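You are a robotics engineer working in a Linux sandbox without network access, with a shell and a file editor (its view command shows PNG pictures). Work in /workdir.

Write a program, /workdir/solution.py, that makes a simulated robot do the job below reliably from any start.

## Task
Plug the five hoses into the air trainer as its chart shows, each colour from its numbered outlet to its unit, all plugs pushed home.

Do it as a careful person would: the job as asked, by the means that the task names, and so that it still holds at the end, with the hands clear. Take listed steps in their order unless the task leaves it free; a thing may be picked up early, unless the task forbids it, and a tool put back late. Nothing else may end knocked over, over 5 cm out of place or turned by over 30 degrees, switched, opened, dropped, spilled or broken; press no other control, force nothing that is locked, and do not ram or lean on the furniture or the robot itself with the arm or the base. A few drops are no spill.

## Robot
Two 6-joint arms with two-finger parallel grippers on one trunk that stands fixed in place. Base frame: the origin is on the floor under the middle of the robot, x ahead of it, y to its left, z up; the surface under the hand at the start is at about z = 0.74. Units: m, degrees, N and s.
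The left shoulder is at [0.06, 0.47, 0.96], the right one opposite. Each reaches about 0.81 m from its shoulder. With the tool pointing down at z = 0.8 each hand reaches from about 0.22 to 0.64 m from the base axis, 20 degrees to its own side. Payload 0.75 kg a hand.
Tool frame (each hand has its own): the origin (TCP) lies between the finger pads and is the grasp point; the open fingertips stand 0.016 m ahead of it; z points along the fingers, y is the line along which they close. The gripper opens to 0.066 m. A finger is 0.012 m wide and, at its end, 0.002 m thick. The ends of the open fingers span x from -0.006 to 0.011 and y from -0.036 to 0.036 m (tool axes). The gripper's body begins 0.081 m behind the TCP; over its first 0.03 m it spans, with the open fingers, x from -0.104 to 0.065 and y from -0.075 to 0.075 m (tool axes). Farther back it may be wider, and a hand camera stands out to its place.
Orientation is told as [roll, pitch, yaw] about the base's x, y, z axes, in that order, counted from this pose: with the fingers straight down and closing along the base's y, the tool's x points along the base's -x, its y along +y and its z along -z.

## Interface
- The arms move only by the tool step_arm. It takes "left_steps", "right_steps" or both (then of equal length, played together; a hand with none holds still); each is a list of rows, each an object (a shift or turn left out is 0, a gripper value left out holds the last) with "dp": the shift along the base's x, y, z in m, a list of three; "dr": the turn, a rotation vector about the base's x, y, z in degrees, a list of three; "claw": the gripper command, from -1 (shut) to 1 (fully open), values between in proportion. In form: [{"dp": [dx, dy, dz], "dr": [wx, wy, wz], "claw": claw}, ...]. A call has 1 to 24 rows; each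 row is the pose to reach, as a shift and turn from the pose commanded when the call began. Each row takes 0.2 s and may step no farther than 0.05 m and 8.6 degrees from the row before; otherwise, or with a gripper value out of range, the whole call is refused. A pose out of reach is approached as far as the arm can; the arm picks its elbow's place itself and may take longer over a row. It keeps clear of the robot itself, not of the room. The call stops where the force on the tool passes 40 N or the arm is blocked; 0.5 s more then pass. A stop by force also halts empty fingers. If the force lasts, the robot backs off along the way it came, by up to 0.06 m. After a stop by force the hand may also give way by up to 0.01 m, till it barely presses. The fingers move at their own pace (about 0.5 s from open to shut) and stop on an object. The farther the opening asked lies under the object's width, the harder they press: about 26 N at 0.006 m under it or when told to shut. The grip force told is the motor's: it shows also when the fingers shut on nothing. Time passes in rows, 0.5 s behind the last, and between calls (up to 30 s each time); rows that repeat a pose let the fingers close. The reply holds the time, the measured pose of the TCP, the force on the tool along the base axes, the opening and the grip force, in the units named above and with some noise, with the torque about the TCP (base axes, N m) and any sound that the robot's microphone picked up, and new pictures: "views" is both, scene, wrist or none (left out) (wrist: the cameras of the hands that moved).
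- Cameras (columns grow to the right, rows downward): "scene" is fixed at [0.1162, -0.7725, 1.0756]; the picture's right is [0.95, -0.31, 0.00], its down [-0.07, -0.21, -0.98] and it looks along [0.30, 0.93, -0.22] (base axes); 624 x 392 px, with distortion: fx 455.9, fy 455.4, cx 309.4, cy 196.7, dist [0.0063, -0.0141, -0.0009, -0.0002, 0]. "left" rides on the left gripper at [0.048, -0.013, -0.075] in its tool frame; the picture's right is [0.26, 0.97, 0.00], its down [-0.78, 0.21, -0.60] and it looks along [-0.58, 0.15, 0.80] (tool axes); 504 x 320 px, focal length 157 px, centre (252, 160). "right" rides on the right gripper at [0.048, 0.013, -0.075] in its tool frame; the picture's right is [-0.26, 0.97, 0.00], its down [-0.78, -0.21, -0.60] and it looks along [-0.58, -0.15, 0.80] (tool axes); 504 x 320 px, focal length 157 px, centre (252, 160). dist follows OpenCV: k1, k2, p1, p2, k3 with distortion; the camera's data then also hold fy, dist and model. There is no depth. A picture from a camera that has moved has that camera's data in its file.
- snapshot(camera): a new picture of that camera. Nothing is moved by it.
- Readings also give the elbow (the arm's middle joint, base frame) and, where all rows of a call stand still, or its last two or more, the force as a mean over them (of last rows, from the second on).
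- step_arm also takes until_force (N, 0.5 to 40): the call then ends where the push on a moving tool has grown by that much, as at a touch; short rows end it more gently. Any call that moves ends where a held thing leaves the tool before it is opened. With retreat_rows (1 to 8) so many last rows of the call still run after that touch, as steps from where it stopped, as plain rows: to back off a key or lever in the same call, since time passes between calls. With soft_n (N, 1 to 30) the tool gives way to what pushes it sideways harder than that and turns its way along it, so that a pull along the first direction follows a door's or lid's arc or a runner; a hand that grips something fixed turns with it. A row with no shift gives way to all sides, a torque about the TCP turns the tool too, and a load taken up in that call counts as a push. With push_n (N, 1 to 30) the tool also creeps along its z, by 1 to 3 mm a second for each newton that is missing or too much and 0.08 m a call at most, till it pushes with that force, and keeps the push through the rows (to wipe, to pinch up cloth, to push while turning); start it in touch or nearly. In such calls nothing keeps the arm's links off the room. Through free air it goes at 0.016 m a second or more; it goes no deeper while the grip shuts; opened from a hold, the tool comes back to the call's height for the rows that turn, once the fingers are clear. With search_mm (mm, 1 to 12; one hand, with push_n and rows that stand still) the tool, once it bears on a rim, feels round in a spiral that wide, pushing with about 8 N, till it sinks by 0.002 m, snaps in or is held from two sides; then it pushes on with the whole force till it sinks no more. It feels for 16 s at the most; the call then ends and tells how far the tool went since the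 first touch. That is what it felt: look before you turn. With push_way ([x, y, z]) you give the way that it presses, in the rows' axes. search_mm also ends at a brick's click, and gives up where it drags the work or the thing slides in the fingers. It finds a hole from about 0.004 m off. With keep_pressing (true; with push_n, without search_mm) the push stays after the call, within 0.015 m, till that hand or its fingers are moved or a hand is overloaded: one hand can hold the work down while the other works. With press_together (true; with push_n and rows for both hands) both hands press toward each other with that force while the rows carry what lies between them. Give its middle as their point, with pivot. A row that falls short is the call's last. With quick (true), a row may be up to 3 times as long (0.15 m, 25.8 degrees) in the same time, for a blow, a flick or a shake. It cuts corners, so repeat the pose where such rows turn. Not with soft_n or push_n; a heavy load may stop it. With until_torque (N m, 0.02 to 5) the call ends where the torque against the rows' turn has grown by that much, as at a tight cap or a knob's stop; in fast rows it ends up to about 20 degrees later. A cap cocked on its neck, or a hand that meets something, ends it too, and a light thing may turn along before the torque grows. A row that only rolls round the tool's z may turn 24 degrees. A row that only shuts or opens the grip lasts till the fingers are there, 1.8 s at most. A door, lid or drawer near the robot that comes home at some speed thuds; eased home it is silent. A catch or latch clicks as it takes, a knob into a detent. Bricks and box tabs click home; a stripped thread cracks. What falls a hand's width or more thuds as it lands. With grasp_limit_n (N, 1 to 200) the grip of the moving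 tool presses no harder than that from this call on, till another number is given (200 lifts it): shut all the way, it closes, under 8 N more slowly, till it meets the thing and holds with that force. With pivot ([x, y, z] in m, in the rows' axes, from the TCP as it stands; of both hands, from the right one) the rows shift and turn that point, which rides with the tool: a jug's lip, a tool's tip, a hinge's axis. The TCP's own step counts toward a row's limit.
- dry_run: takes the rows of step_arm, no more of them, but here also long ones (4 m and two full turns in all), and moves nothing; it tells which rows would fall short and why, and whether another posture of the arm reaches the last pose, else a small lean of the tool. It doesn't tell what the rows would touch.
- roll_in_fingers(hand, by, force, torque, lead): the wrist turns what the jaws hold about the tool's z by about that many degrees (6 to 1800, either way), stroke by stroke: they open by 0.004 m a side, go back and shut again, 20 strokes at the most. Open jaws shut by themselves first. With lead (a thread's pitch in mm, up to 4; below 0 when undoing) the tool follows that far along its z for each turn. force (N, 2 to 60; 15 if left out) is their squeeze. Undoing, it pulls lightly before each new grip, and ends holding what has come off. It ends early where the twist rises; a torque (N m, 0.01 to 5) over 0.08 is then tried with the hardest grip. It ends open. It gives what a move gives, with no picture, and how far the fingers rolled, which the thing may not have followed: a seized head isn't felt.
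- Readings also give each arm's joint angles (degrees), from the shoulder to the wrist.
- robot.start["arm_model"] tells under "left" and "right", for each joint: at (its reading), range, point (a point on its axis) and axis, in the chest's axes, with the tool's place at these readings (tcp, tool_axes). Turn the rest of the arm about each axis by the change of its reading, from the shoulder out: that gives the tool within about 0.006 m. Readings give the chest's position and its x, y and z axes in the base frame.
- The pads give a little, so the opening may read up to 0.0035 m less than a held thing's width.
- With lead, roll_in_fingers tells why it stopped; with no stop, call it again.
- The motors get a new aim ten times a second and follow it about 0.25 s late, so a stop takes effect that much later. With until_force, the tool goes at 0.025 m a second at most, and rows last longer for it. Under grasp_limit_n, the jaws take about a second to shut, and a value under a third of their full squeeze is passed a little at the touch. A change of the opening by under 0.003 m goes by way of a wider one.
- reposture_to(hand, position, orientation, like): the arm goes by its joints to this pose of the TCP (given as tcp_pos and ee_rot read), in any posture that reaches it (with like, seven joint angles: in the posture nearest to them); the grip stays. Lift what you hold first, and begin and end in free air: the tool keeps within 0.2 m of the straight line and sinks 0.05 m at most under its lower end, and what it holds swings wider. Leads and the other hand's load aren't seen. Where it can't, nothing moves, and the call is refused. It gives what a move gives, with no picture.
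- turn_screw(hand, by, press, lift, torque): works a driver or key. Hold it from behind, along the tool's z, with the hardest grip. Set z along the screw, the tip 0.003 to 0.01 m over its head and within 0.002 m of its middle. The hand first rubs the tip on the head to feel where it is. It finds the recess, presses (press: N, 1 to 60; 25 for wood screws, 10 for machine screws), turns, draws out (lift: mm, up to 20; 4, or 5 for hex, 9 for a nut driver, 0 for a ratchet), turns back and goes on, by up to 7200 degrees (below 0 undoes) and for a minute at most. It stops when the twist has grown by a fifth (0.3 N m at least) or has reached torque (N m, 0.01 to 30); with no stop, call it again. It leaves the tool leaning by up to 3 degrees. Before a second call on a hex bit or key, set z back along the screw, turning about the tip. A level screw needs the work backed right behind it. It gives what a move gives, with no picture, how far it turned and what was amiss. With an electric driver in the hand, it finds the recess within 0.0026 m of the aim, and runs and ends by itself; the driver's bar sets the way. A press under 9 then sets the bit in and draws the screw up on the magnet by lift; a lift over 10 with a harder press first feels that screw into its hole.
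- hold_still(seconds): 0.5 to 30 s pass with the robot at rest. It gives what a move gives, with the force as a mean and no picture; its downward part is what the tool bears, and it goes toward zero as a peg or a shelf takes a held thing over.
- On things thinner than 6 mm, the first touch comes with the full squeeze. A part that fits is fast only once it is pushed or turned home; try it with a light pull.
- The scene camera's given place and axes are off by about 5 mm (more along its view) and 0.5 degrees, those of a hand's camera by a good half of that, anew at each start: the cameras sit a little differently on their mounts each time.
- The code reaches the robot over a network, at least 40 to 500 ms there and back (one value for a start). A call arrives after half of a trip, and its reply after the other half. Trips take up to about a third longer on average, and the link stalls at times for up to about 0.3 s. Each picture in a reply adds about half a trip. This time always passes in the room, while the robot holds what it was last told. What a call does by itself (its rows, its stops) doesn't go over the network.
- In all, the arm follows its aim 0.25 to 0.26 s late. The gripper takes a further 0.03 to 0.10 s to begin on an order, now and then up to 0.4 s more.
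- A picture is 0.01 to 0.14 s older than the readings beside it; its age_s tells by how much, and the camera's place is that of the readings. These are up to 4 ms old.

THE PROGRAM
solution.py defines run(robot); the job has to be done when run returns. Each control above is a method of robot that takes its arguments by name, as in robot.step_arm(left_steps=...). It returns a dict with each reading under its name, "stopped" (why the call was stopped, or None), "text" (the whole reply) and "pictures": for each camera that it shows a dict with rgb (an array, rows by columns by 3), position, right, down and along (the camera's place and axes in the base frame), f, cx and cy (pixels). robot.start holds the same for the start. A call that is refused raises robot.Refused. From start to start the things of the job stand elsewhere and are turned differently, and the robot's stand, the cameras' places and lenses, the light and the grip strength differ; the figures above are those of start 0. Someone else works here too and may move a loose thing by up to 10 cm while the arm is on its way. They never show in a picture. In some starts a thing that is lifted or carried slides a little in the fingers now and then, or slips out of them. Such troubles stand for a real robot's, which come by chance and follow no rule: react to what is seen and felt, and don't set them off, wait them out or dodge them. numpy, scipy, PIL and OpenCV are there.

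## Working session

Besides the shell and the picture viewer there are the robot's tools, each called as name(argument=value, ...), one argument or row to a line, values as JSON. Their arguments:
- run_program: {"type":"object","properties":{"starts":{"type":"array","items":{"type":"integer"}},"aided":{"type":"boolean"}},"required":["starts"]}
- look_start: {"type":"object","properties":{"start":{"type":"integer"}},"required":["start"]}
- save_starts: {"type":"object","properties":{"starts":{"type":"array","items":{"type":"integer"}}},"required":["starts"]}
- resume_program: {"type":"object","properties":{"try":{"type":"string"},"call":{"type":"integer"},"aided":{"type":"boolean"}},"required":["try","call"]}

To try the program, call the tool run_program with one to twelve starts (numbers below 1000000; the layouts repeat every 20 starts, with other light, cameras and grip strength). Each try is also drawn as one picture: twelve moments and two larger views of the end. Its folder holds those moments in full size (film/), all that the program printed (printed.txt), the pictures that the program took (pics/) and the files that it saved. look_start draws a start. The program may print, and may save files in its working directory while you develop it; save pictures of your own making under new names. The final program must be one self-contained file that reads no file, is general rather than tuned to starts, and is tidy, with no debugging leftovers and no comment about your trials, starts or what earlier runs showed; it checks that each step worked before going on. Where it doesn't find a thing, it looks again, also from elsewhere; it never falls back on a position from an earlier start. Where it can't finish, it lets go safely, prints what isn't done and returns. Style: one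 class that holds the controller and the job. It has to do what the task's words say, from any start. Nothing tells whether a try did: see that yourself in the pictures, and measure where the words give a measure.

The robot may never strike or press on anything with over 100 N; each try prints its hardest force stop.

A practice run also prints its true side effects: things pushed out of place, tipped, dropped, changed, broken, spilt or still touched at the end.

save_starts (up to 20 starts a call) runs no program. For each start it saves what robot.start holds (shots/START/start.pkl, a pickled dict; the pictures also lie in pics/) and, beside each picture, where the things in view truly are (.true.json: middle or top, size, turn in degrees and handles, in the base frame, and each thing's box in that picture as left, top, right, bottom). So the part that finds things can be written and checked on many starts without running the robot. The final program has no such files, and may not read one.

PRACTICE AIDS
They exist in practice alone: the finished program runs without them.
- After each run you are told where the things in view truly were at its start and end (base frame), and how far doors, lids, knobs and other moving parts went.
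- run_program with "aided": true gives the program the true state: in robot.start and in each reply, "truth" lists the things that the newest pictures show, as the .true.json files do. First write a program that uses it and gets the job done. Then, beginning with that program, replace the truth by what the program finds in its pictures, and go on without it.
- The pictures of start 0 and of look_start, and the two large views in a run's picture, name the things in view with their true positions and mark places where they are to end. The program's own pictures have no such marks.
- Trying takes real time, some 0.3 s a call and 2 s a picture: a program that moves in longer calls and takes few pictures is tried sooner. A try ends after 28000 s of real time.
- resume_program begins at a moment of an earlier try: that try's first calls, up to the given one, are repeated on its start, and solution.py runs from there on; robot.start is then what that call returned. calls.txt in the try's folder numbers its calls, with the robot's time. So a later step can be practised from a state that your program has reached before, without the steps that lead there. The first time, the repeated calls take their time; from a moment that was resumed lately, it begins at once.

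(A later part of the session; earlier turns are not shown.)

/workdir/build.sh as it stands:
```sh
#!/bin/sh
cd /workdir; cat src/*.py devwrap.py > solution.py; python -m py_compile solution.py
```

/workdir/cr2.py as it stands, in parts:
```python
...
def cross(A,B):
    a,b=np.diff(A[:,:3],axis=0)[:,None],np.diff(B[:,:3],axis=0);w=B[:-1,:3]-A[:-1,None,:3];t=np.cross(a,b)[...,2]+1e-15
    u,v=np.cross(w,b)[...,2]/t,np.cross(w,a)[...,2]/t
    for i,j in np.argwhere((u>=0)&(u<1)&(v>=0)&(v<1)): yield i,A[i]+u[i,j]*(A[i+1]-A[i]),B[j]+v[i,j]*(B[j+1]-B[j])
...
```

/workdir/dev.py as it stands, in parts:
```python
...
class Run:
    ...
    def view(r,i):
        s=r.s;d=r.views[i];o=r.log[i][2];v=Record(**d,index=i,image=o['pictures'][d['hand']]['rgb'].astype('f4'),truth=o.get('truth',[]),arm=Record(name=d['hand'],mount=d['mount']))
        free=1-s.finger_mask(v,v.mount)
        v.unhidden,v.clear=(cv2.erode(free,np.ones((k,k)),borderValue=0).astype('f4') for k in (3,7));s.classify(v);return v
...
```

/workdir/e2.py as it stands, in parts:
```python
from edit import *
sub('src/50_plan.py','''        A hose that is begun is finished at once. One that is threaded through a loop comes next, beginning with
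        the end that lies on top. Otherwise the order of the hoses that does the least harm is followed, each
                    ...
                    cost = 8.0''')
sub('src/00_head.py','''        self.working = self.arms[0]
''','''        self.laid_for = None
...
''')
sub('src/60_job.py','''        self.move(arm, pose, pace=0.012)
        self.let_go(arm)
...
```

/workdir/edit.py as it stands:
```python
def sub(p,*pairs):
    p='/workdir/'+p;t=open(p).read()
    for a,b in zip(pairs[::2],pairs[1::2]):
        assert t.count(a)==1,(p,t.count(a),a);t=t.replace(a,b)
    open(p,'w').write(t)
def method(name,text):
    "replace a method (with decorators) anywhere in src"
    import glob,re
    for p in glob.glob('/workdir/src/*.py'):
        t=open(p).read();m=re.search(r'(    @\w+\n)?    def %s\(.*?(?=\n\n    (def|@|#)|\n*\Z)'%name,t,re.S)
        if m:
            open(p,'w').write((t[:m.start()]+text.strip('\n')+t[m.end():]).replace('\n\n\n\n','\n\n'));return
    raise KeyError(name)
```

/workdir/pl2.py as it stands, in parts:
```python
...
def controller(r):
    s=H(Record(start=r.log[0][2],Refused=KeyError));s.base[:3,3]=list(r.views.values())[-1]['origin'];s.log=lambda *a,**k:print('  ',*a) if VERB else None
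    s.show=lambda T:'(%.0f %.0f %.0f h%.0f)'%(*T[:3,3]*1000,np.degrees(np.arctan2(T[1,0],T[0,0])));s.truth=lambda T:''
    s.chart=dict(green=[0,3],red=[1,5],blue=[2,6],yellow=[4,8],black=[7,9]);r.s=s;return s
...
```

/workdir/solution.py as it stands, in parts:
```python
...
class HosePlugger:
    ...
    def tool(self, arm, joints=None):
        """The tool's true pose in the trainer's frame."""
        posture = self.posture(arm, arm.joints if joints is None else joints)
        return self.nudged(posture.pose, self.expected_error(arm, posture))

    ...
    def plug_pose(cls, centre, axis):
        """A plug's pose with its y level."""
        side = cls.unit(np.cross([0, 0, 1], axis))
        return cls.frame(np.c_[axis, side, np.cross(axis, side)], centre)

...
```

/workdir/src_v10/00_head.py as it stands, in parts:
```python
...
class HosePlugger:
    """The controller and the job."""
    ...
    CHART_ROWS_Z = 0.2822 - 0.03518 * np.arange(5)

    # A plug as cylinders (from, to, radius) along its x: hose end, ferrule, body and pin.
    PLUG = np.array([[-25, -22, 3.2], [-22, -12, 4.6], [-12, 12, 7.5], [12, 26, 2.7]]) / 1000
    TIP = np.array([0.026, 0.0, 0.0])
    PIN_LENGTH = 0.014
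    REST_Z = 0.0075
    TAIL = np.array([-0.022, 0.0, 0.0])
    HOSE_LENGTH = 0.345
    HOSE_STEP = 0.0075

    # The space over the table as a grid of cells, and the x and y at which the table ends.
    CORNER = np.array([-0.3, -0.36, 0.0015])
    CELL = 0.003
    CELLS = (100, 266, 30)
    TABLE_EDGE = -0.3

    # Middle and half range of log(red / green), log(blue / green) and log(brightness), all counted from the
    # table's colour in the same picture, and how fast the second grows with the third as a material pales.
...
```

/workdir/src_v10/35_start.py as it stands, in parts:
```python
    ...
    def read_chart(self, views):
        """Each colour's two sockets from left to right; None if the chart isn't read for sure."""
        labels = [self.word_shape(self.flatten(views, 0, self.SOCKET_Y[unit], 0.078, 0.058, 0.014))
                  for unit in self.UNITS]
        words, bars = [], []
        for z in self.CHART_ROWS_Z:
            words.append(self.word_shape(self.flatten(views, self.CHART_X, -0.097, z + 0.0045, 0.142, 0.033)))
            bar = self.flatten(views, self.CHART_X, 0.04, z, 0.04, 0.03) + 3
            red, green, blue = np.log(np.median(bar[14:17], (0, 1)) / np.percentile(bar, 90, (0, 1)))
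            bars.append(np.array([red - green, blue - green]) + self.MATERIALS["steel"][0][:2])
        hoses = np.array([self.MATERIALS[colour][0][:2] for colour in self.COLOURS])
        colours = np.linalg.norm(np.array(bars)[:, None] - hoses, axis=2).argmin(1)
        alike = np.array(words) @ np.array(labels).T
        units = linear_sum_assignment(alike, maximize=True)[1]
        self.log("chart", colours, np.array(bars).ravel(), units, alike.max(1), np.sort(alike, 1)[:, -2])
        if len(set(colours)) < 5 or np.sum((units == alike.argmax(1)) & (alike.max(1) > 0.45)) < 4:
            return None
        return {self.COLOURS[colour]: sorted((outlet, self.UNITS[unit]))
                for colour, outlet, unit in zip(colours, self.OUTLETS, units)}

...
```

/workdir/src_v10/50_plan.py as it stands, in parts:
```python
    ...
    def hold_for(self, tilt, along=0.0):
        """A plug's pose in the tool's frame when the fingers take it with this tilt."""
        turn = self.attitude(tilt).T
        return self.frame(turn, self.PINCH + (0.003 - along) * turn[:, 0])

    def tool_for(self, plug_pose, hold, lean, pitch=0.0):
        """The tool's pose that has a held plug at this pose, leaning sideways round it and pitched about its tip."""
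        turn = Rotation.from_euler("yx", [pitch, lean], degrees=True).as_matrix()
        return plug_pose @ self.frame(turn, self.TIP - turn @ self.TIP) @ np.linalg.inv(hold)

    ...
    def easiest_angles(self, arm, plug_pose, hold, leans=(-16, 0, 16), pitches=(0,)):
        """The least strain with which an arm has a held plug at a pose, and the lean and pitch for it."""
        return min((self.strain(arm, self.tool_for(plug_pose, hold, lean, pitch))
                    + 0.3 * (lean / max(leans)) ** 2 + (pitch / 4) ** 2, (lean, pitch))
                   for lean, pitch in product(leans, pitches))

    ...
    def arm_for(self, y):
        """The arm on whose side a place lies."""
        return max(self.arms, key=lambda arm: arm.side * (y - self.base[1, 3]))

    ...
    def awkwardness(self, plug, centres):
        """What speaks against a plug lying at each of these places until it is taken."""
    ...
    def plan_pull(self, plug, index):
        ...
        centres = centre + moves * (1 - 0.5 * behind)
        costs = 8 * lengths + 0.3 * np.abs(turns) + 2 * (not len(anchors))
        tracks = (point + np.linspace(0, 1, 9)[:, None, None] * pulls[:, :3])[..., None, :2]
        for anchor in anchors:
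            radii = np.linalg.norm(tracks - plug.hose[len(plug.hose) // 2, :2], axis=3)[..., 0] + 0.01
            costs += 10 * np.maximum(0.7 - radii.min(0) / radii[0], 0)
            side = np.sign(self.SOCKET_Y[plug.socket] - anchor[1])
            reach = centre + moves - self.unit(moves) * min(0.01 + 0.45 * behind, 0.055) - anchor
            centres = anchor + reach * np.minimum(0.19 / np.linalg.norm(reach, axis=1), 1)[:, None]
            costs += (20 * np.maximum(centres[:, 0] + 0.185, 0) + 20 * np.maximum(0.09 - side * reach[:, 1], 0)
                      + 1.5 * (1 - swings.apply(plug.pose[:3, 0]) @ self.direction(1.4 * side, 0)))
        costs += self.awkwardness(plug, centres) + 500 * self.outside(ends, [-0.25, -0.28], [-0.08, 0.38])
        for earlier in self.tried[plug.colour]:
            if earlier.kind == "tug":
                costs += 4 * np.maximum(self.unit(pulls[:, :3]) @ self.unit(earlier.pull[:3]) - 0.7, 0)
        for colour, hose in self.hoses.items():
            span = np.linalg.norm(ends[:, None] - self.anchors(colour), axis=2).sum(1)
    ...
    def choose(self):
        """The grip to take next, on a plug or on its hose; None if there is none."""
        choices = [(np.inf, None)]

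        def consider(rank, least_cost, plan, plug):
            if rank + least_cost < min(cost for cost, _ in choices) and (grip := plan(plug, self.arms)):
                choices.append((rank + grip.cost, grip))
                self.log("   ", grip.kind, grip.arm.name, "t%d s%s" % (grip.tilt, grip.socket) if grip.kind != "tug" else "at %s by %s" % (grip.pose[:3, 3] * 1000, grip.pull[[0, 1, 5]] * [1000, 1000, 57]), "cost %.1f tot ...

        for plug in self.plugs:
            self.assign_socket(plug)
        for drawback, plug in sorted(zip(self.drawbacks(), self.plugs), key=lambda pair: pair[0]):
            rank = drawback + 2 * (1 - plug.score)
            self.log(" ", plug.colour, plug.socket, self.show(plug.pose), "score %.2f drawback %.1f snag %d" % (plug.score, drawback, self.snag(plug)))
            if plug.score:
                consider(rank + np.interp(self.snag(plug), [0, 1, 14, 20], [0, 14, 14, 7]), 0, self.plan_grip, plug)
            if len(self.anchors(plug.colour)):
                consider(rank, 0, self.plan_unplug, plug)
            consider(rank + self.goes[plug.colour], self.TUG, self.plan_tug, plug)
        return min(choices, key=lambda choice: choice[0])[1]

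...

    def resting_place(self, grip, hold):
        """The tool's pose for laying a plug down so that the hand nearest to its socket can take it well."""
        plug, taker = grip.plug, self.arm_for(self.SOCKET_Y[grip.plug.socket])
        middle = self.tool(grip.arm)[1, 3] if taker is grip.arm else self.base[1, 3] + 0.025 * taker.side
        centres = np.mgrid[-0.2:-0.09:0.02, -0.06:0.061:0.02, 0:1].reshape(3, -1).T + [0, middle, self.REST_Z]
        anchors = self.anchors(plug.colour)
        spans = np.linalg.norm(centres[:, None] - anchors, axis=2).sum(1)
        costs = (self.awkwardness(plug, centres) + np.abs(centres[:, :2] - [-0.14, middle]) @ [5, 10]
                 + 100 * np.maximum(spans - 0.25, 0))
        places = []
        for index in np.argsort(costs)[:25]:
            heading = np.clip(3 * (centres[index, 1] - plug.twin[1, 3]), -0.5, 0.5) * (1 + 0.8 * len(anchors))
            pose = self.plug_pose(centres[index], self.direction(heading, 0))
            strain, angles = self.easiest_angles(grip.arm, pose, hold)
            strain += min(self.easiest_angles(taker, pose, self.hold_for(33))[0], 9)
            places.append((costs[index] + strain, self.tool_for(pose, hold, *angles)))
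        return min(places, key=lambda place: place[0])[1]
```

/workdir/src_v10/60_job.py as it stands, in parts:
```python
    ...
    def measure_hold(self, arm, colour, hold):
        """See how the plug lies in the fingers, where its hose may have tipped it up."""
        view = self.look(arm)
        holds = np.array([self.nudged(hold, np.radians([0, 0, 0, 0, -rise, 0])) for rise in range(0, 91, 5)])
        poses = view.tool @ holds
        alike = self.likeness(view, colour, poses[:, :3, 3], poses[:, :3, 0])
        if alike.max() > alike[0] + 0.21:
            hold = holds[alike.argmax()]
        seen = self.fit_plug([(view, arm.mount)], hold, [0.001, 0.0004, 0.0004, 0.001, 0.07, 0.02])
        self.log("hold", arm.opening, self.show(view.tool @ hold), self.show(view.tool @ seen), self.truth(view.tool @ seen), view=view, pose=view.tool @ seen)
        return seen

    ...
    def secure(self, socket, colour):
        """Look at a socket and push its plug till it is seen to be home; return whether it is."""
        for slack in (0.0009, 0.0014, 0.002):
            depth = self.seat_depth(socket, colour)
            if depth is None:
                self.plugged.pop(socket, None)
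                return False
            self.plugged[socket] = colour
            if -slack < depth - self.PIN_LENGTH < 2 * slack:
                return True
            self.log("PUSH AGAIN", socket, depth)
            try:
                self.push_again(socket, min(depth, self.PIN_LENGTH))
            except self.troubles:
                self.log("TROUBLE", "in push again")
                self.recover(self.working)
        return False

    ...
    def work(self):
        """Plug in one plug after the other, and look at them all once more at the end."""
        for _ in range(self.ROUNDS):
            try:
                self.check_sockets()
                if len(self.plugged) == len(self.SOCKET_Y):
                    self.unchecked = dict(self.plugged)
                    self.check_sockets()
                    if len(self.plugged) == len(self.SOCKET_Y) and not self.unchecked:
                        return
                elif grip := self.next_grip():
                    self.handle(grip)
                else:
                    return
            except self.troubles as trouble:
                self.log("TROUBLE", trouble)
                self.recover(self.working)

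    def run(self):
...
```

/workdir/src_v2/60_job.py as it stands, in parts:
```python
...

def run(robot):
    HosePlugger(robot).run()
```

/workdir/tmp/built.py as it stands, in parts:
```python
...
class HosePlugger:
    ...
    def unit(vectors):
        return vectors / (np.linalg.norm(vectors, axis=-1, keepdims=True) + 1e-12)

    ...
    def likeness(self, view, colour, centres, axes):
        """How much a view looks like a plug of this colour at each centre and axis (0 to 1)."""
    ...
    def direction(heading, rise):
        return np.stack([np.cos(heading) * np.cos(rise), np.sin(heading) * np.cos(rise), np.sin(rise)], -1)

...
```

```bash
cd /workdir && cat > hb2.py <<'E'
from pl2 import *
import re,glob,pickle
P=r'\((\S+) (\S+) (\S+) h(\S+) p(\S+)\)';out=[]
for d in sorted(glob.glob('runs/02[567]_*')+glob.glob('runs/02[123]_*'))[int(sys.argv[1])::2]:
    try: r=Run(d[5:])
    except Exception as e: continue
    s=controller(r)
    for l in open(d+'/dev.txt'):
        if 'TAKE' in l: c=l.split()[2]
        m=re.match(r'(\d+) hold (\S+) '+P+' '+P+' true'+P,l)
        if m:
            v=r.view(int(m[1]));a=np.array(m.groups()[2:],float).reshape(3,5)
            # keep only what is needed
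            w=Record(camera=v.camera,focal=v.focal,centre=v.centre,tool=r.views[int(m[1])]['tool'],mount=r.views[int(m[1])]['mount'],image=v.image.astype(np.uint8),unhidden=v.unhidden.astype(np.float16),shows={k:(v.shows[k]*255).astype(np.uint8) for k in (c,'brass','steel')},covers={c:(v.covers[c]*255).astype(np.uint8)})
            out.append((d[5:],int(m[1]),c,a,w))
    del r
pickle.dump(out,open('tmp/holds%s.pkl'%sys.argv[1],'wb'));print(len(out))
E
python hb2.py 0 & python hb2.py 1; wait
```

```text
307Traceback (most recent call last):
  File "/workdir/hb2.py", line 7, in <module>
    s=controller(r)
  File "/workdir/pl2.py", line 4, in controller
    s=H(Record(start=r.log[0][2],Refused=KeyError));s.base[:3,3]=list(r.views.values())[-1]['origin'];s.log=lambda *a,**k:print('  ',*a) if VERB else None
                                                                 ~~~~~~~~~~~~~~~~~~~~~~^^^^
IndexError: list index out of range
```

```bash
cd /workdir && sed -i 's/    try: r=Run(d\[5:\])/    try: r=Run(d[5:]);s=controller(r)/; /^    s=controller(r)$/d' hb2.py && ls tmp/holds*; for k in 0 1; do [ -f tmp/holds$k.pkl ] || python hb2.py $k; done; cat > hb3.py <<'E'
from pl2 import *
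import pickle
r=Run('027_start115');s=controller(r);np.set_printoptions(precision=2,suppress=True,linewidth=200)
def load():
  for k in (0,1):
    for n,i,c,a,w in pickle.load(open('tmp/holds%d.pkl'%k,'rb')):
        w=Record(**vars(w));w.image=w.image.astype(np.float32);w.unhidden=w.unhidden.astype(np.float32);w.shows={k:x.astype(np.float32)/255 for k,x in w.shows.items()};w.covers={k:x.astype(np.float32)/255 for k,x in w.covers.items()}
        yield n,i,c,a,w
if __name__=='__main__':
  G=np.mgrid[-15:91:5,-6:6.1:1].reshape(2,-1).T;out=[]
  for n,i,c,a,w in load():
    ctr=a[0,:3]/1000;up=s.unit(np.cross(w.camera[:3,3]-ctr,[0,-1,0]));assert up[2]>0
    A=s.likeness(w,c,ctr+G[:,1:]*up/1000,s.direction(0*G[:,0],np.radians(G[:,0]))).reshape(22,13)
    out.append((n,i,c,a,(a[2,:3]-a[0,:3])@up,A))
  pickle.dump(out,open('tmp/holdA.pkl','wb'))
E
python hb3.py && cat > hb4.py <<'E'
import pickle,numpy as np
R=np.arange(-15,91,5);S=np.arange(-6,7)
for n,i,c,a,up,A in pickle.load(open('tmp/holdA.pkl','rb')):
    k=np.unravel_index(A.argmax(),A.shape);near=A[1:6,4:9].max();k0=A[:,6].argmax()
    if abs(a[2,4])>12 or abs(up)>3 or A.max()>near+.12: print(n,i,c,'true p%.0f up %.1f | null %.2f near %.2f | rise-only p%d %.2f | best p%d up %d %.2f'%(a[2,4],up,A[3,6],near,R[k0],A[k0,6],R[k[0]],S[k[1]],A.max()))
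E
python hb4.py
```

```text
tmp/holds.pkl
tmp/holds0.pkl
310
021_start20 65 black true p0 up 1.0 | null 0.14 near 0.32 | rise-only p65 0.22 | best p0 up 4 0.46
021_start20 264 yellow true p7 up -3.4 | null 0.29 near 0.40 | rise-only p10 0.40 | best p80 up 3 0.47
021_start22 66 black true p1 up 0.8 | null 0.16 near 0.31 | rise-only p85 0.22 | best p-5 up 5 0.47
021_start22 243 blue true p3 up 0.9 | null 0.22 near 0.35 | rise-only p-15 0.31 | best p0 up 5 0.47
021_start22 301 yellow true p4 up 0.6 | null 0.18 near 0.29 | rise-only p-15 0.27 | best p5 up 4 0.43
021_start22 597 red true p-2 up -0.4 | null 0.16 near 0.28 | rise-only p70 0.22 | best p5 up 5 0.41
021_start24 189 yellow true p-2 up 0.3 | null 0.12 near 0.28 | rise-only p-15 0.27 | best p5 up 5 0.41
021_start24 289 green true p0 up 2.0 | null 0.10 near 0.18 | rise-only p-15 0.15 | best p-5 up 6 0.30
021_start31 114 black true p8 up 0.2 | null 0.27 near 0.47 | rise-only p10 0.37 | best p5 up 4 0.60
021_start31 164 yellow true p2 up 0.5 | null 0.21 near 0.29 | rise-only p90 0.32 | best p90 up 6 0.44
021_start37 254 green true p2 up 0.0 | null 0.15 near 0.30 | rise-only p90 0.26 | best p15 up 6 0.43
021_start37 393 black true p0 up -0.1 | null 0.17 near 0.38 | rise-only p-15 0.26 | best p0 up 5 0.55
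022_start40 275 yellow true p2 up -0.1 | null 0.21 near 0.31 | rise-only p-15 0.32 | best p85 up 6 0.44
022_start43 221 yellow true p-2 up -0.8 | null 0.33 near 0.41 | rise-only p90 0.51 | best p85 up 1 0.55
022_start43 277 blue true p0 up 0.5 | null 0.29 near 0.40 | rise-only p5 0.33 | best p0 up 5 0.53
022_start43 437 green true p-4 up -0.2 | null 0.17 near 0.29 | rise-only p20 0.22 | best p-5 up 5 0.42
022_start43 523 red true p2 up 0.9 | null 0.16 near 0.28 | rise-only p65 0.27 | best p5 up 5 0.43
022_start43 778 red true p10 up -4.1 | null 0.37 near 0.60 | rise-only p15 0.66 | best p15 up 0 0.66
023_start62 67 black true p1 up 0.8 | null 0.16 near 0.30 | rise-only p55 0.23 | best p0 up 5 0.45
023_start62 454 green true p6 up -0.6 | null 0.23 near 0.31 | rise-only p-15 0.32 | best p25 up 6 0.48
023_start64 66 black true p0 up 0.2 | null 0.14 near 0.32 | rise-only p-15 0.21 | best p-5 up 5 0.51
023_start64 265 green true p0 up 1.0 | null 0.17 near 0.27 | rise-only p10 0.19 | best p0 up 4 0.40
023_start67 67 black true p-1 up -0.9 | null 0.26 near 0.39 | rise-only p-10 0.27 | best p-5 up 4 0.53
023_start71 66 black true p1 up 1.2 | null 0.20 near 0.31 | rise-only p55 0.23 | best p0 up 5 0.46
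023_start71 394 green true p-1 up 0.3 | null 0.27 near 0.37 | rise-only p5 0.29 | best p-5 up 4 0.52
023_start78 67 black true p1 up 0.3 | null 0.14 near 0.27 | rise-only p75 0.22 | best p0 up 5 0.40
023_start78 509 red true p-28 up -1.2 | null 0.20 near 0.29 | rise-only p-15 0.32 | best p-15 up 2 0.34
023_start78 842 red true p2 up -0.2 | null 0.20 near 0.32 | rise-only p55 0.25 | best p5 up 4 0.45
025_start80 125 black true p3 up 1.6 | null 0.19 near 0.39 | rise-only p10 0.21 | best p-5 up 6 0.54
025_start82 1522 green true p0 up 0.3 | null 0.17 near 0.27 | rise-only p-15 0.26 | best p0 up 4 0.40
025_start84 463 green true p-4 up 0.8 | null 0.15 near 0.34 | rise-only p-15 0.25 | best p-5 up 5 0.46
025_start84 521 red true p0 up 0.0 | null 0.21 near 0.33 | rise-only p90 0.30 | best p85 up 4 0.48
025_start93 457 green true p4 up 0.7 | null 0.14 near 0.35 | rise-only p90 0.26 | best p15 up 6 0.50
025_start97 70 black true p0 up 0.4 | null 0.16 near 0.39 | rise-only p-15 0.25 | best p0 up 4 0.54
025_start97 262 green true p-6 up 0.6 | null 0.13 near 0.26 | rise-only p90 0.28 | best p0 up 6 0.43
026_start101 70 black true p5 up 0.8 | null 0.11 near 0.25 | rise-only p-15 0.17 | best p0 up 5 0.45
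026_start101 360 yellow true p5 up 1.9 | null 0.26 near 0.32 | rise-only p-10 0.28 | best p30 up 6 0.46
026_start103 746 red true p0 up 1.2 | null 0.16 near 0.31 | rise-only p80 0.22 | best p0 up 5 0.43
026_start106 182 yellow true p2 up 0.0 | null 0.19 near 0.27 | rise-only p25 0.26 | best p5 up 5 0.39
026_start106 413 green true p-2 up 1.3 | null 0.23 near 0.40 | rise-only p-15 0.31 | best p0 up 4 0.57
026_start109 318 green true p1 up 1.3 | null 0.11 near 0.23 | rise-only p-15 0.19 | best p0 up 5 0.39
026_start122 70 black true p0 up 0.1 | null 0.11 near 0.22 | rise-only p85 0.20 | best p-5 up 5 0.34
026_start122 411 green true p-4 up 2.2 | null 0.13 near 0.21 | rise-only p25 0.17 | best p-5 up 5 0.36
026_start122 678 red true p-4 up 0.1 | null 0.17 near 0.30 | rise-only p90 0.26 | best p5 up 5 0.42
027_start100 71 black true p-1 up -0.1 | null 0.11 near 0.23 | rise-only p55 0.18 | best p-5 up 5 0.36
027_start100 133 black true p1 up 0.6 | null 0.14 near 0.28 | rise-only p10 0.16 | best p-5 up 5 0.42
027_start100 513 red true p0 up 0.9 | null 0.15 near 0.32 | rise-only p20 0.21 | best p-5 up 5 0.46
027_start110 408 green true p0 up 1.0 | null 0.14 near 0.30 | rise-only p-15 0.26 | best p0 up 5 0.43
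027_start112 475 green true p20 up -0.0 | null 0.29 near 0.47 | rise-only p20 0.63 | best p25 up 1 0.71
027_start115 71 black true p0 up 0.1 | null 0.15 near 0.28 | rise-only p70 0.20 | best p-5 up 5 0.42
027_start115 181 yellow true p0 up -0.4 | null 0.21 near 0.31 | rise-only p-15 0.33 | best p5 up 5 0.46
021_start21 188 black true p15 up 3.4 | null 0.12 near 0.25 | rise-only p90 0.22 | best p10 up 6 0.47
021_start23 69 black true p1 up 0.4 | null 0.19 near 0.28 | rise-only p85 0.25 | best p-5 up 4 0.41
021_start23 422 green true p0 up 0.6 | null 0.27 near 0.45 | rise-only p-10 0.33 | best p10 up 5 0.58
021_start27 186 yellow true p2 up -0.1 | null 0.20 near 0.32 | rise-only p-5 0.25 | best p15 up 6 0.46
021_start38 725 red true p-3 up -5.3 | null 0.32 near 0.33 | rise-only p0 0.32 | best p10 up 1 0.33
021_start38 942 red true p24 up 0.1 | null 0.23 near 0.35 | rise-only p20 0.43 | best p20 up 2 0.53
022_start42 66 black true p0 up -0.1 | null 0.14 near 0.25 | rise-only p65 0.20 | best p-5 up 5 0.39
022_start51 394 green true p0 up 1.1 | null 0.16 near 0.30 | rise-only p-10 0.25 | best p5 up 5 0.45
022_start54 66 black true p5 up 1.3 | null 0.16 near 0.32 | rise-only p-15 0.21 | best p0 up 5 0.55
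022_start54 122 black true p2 up 1.5 | null 0.14 near 0.27 | rise-only p90 0.16 | best p-5 up 6 0.42
022_start54 754 green true p1 up 0.6 | null 0.18 near 0.27 | rise-only p-15 0.25 | best p0 up 5 0.39
023_start63 117 black true p-3 up 2.5 | null 0.10 near 0.17 | rise-only p85 0.14 | best p80 up 6 0.31
023_start63 170 yellow true p3 up -0.1 | null 0.22 near 0.29 | rise-only p40 0.25 | best p90 up 6 0.43
023_start66 67 black true p0 up 1.1 | null 0.14 near 0.23 | rise-only p60 0.21 | best p-5 up 6 0.41
023_start66 171 yellow true p1 up 0.4 | null 0.13 near 0.20 | rise-only p80 0.22 | best p5 up 6 0.34
023_start69 310 green true p-1 up 1.1 | null 0.16 near 0.23 | rise-only p10 0.18 | best p-5 up 5 0.37
023_start69 366 green true p29 up 0.1 | null 0.19 near 0.37 | rise-only p35 0.74 | best p35 up 0 0.74
023_start74 67 black true p0 up 0.2 | null 0.18 near 0.35 | rise-only p5 0.21 | best p-5 up 4 0.47
023_start74 298 blue true p15 up 0.0 | null 0.37 near 0.52 | rise-only p10 0.47 | best p20 up 2 0.54
023_start74 577 red true p47 up 2.8 | null 0.27 near 0.38 | rise-only p85 0.53 | best p75 up 6 0.76
023_start74 615 red true p45 up 4.1 | null 0.13 near 0.19 | rise-only p60 0.33 | best p60 up 4 0.55
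023_start74 685 red true p10 up 0.8 | null 0.23 near 0.31 | rise-only p90 0.29 | best p25 up 6 0.47
025_start81 267 black true p17 up 3.5 | null 0.11 near 0.23 | rise-only p45 0.20 | best p10 up 6 0.56
025_start83 72 black true p4 up 0.0 | null 0.28 near 0.43 | rise-only p10 0.34 | best p0 up 4 0.59
025_start90 415 green true p2 up 1.5 | null 0.14 near 0.26 | rise-only p-15 0.19 | best p0 up 6 0.42
025_start90 473 green true p19 up 0.1 | null 0.42 near 0.58 | rise-only p15 0.53 | best p10 up 1 0.58
025_start94 292 blue true p0 up 2.3 | null 0.19 near 0.37 | rise-only p-15 0.28 | best p0 up 3 0.52
025_start94 528 red true p1 up 2.8 | null 0.11 near 0.19 | rise-only p65 0.20 | best p0 up 6 0.32
026_start102 70 black true p0 up 0.6 | null 0.19 near 0.32 | rise-only p50 0.22 | best p-5 up 4 0.45
026_start105 259 yellow true p1 up 2.9 | null 0.12 near 0.29 | rise-only p-15 0.23 | best p5 up 6 0.42
026_start108 70 black true p1 up 0.7 | null 0.12 near 0.26 | rise-only p65 0.21 | best p-5 up 5 0.39
026_start108 195 yellow true p3 up -0.4 | null 0.12 near 0.22 | rise-only p90 0.30 | best p15 up 6 0.37
026_start108 467 red true p0 up 1.0 | null 0.13 near 0.28 | rise-only p60 0.21 | best p5 up 5 0.40
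026_start114 70 black true p1 up 1.1 | null 0.11 near 0.23 | rise-only p70 0.20 | best p-5 up 5 0.38
026_start114 366 blue true p2 up 0.3 | null 0.22 near 0.42 | rise-only p-15 0.37 | best p0 up 4 0.55
026_start114 716 red true p-4 up 0.4 | null 0.15 near 0.27 | rise-only p20 0.23 | best p0 up 5 0.40
026_start134 489 green true p1 up -0.5 | null 0.11 near 0.24 | rise-only p35 0.34 | best p5 up 6 0.43
027_start107 71 black true p0 up 0.7 | null 0.12 near 0.23 | rise-only p-15 0.17 | best p0 up 5 0.37
027_start107 202 yellow true p2 up 0.3 | null 0.20 near 0.31 | rise-only p10 0.28 | best p10 up 6 0.44
027_start107 317 blue true p1 up 0.4 | null 0.24 near 0.38 | rise-only p-15 0.33 | best p0 up 4 0.53
027_start111 202 black true p3 up 1.1 | null 0.14 near 0.27 | rise-only p65 0.18 | best p0 up 5 0.44
027_start111 427 blue true p33 up 1.0 | null 0.22 near 0.42 | rise-only p50 0.70 | best p50 up 0 0.70
027_start111 475 blue true p7 up 5.5 | null 0.10 near 0.22 | rise-only p65 0.21 | best p10 up 6 0.40
027_start113 417 green true p1 up 0.4 | null 0.26 near 0.45 | rise-only p-15 0.36 | best p0 up 4 0.58
027_start116 71 black true p2 up 0.3 | null 0.14 near 0.26 | rise-only p70 0.18 | best p0 up 4 0.42
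027_start116 177 yellow true p1 up -0.3 | null 0.24 near 0.35 | rise-only p-15 0.29 | best p5 up 5 0.49
027_start116 616 red true p0 up 0.9 | null 0.15 near 0.30 | rise-only p70 0.26 | best p5 up 5 0.46
027_start123 636 red true p-2 up 2.4 | null 0.15 near 0.26 | rise-only p80 0.20 | best p0 up 6 0.40
```

```bash
cd /workdir && rm -f tmp/holds?.pkl && cat > tmp/e.py <<'E'
import sys;sys.path.insert(0,'/workdir')
from edit import *
sub('src/60_job.py','if alike.max() > alike[0] + 0.21:','if alike.max() > max(alike[0] + 0.21, 0.42):')
method('resting_place','''
    def resting_place(self, grip, hold):
        """The tool's pose for laying a plug down so that the hand nearest to its socket can take it well."""
        plug, taker = grip.plug, self.arm_for(self.SOCKET_Y[grip.plug.socket])
        middle = self.tool(grip.arm)[1, 3] if taker is grip.arm else self.base[1, 3] + 0.025 * taker.side
        anchors = self.anchors(plug.colour)
        for anchor in anchors:
            middle = np.clip(middle, anchor[1] - 0.13, anchor[1] + 0.13)
        centres = np.mgrid[-0.2:-0.09:0.02, -0.06:0.061:0.02, 0:1].reshape(3, -1).T + [0, middle, self.REST_Z]
        spans = np.linalg.norm(centres[:, None] - anchors, axis=2).sum(1)
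        costs = (self.awkwardness(plug, centres) + np.abs(centres[:, :2] - [-0.14, middle]) @ [5, 10]
                 + 100 * np.maximum(spans - self.SLACK_SPAN, 0))
        places = []
        for index in np.argsort(costs)[:25]:
            heading = np.clip(3 * (centres[index, 1] - plug.twin[1, 3]), -0.5, 0.5) * (1 + len(anchors))
            pose = self.plug_pose(centres[index], self.direction(heading, 0))
            strain, angles = self.easiest_angles(grip.arm, pose, hold)
            strain += min(self.easiest_angles(taker, pose, self.hold_for(33))[0], 9)
            places.append((costs[index] + strain, self.tool_for(pose, hold, *angles)))
        return min(places, key=lambda place: place[0])[1]
''')
sub('src/50_plan.py','np.minimum(0.19 / np.linalg.norm(reach, axis=1), 1)','np.minimum(self.SLACK_SPAN / np.linalg.norm(reach, axis=1), 1)')
sub('src/00_head.py','''    HOSE_LENGTH = 0.345
    HOSE_STEP = 0.0075
''','''
    # A hose's length, the step in which it is traced, and how far apart its ends stay if one is let go.
    HOSE_LENGTH = 0.345
    HOSE_STEP = 0.0075
    SLACK_SPAN = 0.19
''')
E
python tmp/e.py; grep -n '"table"' src/*.py; cat > final.py <<'E'
"final.py -> solution.py without the development aids"
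import glob,re
parts=[open(p).read().strip('\n') for p in sorted(glob.glob('/workdir/src/*.py'))]
t='\n\n'.join(parts)
t='\n'.join(l for l in t.split('\n') if not l.lstrip().startswith('self.log('))
t=t.replace('''            except self.troubles as trouble:
                self.recover''','''            except self.troubles:
                self.recover''')
t+='\n\n\ndef run(robot):\n    HosePlugger(robot).run()\n'
assert 'self.log' not in t and 'truth' not in t and 'self.show(' not in t
compile(t,'solution.py','exec');open('/workdir/solution.py','w').write(t)
for i,l in enumerate(t.split('\n'),1):
    if len(l)>120: print('long',i,len(l),l.strip()[:60])
import ast
tree=ast.parse(t)
for f in ast.walk(tree):
    if isinstance(f,ast.FunctionDef):
        st={n.id for n in ast.walk(f) if isinstance(n,ast.Name) and isinstance(n.ctx,ast.Store)}|{a.arg for a in f.args.args};ld={n.id for n in ast.walk(f) if isinstance(n,ast.Name) and isinstance(n.ctx,ast.Load)}
        if st-ld-{'_'}: print('unused in',f.name,st-ld-{'_'})
        if len(re.findall(r'\b%s\b'%f.name,t))<2: print('uncalled',f.name)
for c in re.findall(r'^    ([A-Z_]+) =',t,re.M)+re.findall(r'import (?:\w+ as )?(\w+)',t):
    if len(re.findall(r'\b%s\b'%c,t))<2: print('unused',c)
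print(len(t.split('\n')),'lines')
E
python final.py; sed -n 60,120p src/35_start.py
```

```text
src/00_head.py:61:        "table": ((0.0, 0.0, -0.2), (0.07, 0.09, 1.5), 0),
long 1334 127 shifts = [min(-0.08 - x, -0.012), 0, 0] - np.outer(np.arange
uncalled __init__
1760 lines
        views += [self.look_at(arm, [0, y, 0.078], np.add([-0.05, 0, 0.022], shift), 20)
                  for y in sorted(self.SOCKET_Y[list(self.UNITS)], key=abs) if y * arm.side > 0]
        self.park(arm)
        return [view for view in views if view.located]

    def flatten(self, views, x, y, z, width, height):
        """An upright picture, a pixel to the millimetre, of a patch that faces the robot."""
        rows, columns = np.mgrid[height / 2:-height / 2:-0.001, width / 2:-width / 2:-0.001]
        points = np.dstack([np.full_like(rows, x), y + columns, z + rows])

        def worth(view):
            pixels = self.project(view, points)
            size = cv2.contourArea(pixels[[0, 0, -1, -1], [0, -1, -1, 0]].astype(np.float32))
            return size * self.sample(view.clear, pixels).mean() ** 100

        view = max((view for view in views if view.camera[2, 3] > 0.2 or x < self.CHART_X), key=worth)
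        return self.sample(view.image, self.project(view, points))

    def word_shape(self, patch):
        """The ink of a word, cropped and scaled so that two prints of it look alike."""
        grey = patch.mean(2)
        ink = np.clip(1 - grey / (ndimage.grey_closing(grey, size=(3, 15)) + 1), 0, 1)
        rows, columns = (np.flatnonzero(sums >= 0.35 * np.percentile(sums, 90)) for sums in (ink.sum(1), ink.sum(0)))
        word = cv2.resize(ink[rows[0]:rows[-1] + 1, columns[0]:columns[-1] + 1], (48, 12),
                          interpolation=cv2.INTER_AREA)
        word = cv2.GaussianBlur(word, (0, 0), 0.8)
        return self.unit((word - word.mean(1, keepdims=True)).ravel())

    def read_chart(self, views):
        """Each colour's two sockets from left to right; None if the chart isn't read for sure."""
        labels = [self.word_shape(self.flatten(views, 0, self.SOCKET_Y[unit], 0.078, 0.058, 0.014))
                  for unit in self.UNITS]
        words, bars = [], []
        for z in self.CHART_ROWS_Z:
            words.append(self.word_shape(self.flatten(views, self.CHART_X, -0.097, z + 0.0045, 0.142, 0.033)))
            bar = self.flatten(views, self.CHART_X, 0.04, z, 0.04, 0.03) + 3
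            red, green, blue = np.log(np.median(bar[14:17], (0, 1)) / np.percentile(bar, 90, (0, 1)))
            bars.append(np.array([red - green, blue - green]) + self.MATERIALS["steel"][0][:2])
        hoses = np.array([self.MATERIALS[colour][0][:2] for colour in self.COLOURS])
        colours = np.linalg.norm(np.array(bars)[:, None] - hoses, axis=2).argmin(1)
        alike = np.array(words) @ np.array(labels).T
        units = linear_sum_assignment(alike, maximize=True)[1]
        self.log("chart", colours, np.array(bars).ravel(), units, alike.max(1), np.sort(alike, 1)[:, -2])
        if len(set(colours)) < 5 or np.sum((units == alike.argmax(1)) & (alike.max(1) > 0.45)) < 4:
            return None
        return {self.COLOURS[colour]: sorted((outlet, self.UNITS[unit]))
                for colour, outlet, unit in zip(colours, self.OUTLETS, units)}

    def get_ready(self):
        """Calibrate both cameras, find the trainer and read its chart."""
        for arm in self.arms:
            self.check_camera(arm)
        self.find_trainer(self.arms[0])
        for shift in ([0, 0, 0], [-0.025, 0.01, 0.01], [0.01, -0.01, 0.02]):
            views = [view for arm in self.arms for view in self.study_trainer(arm, shift)]
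            self.chart = len(views) > 7 and self.read_chart(views)
            if self.chart:
                return
        raise RuntimeError("the chart couldn't be read")
```

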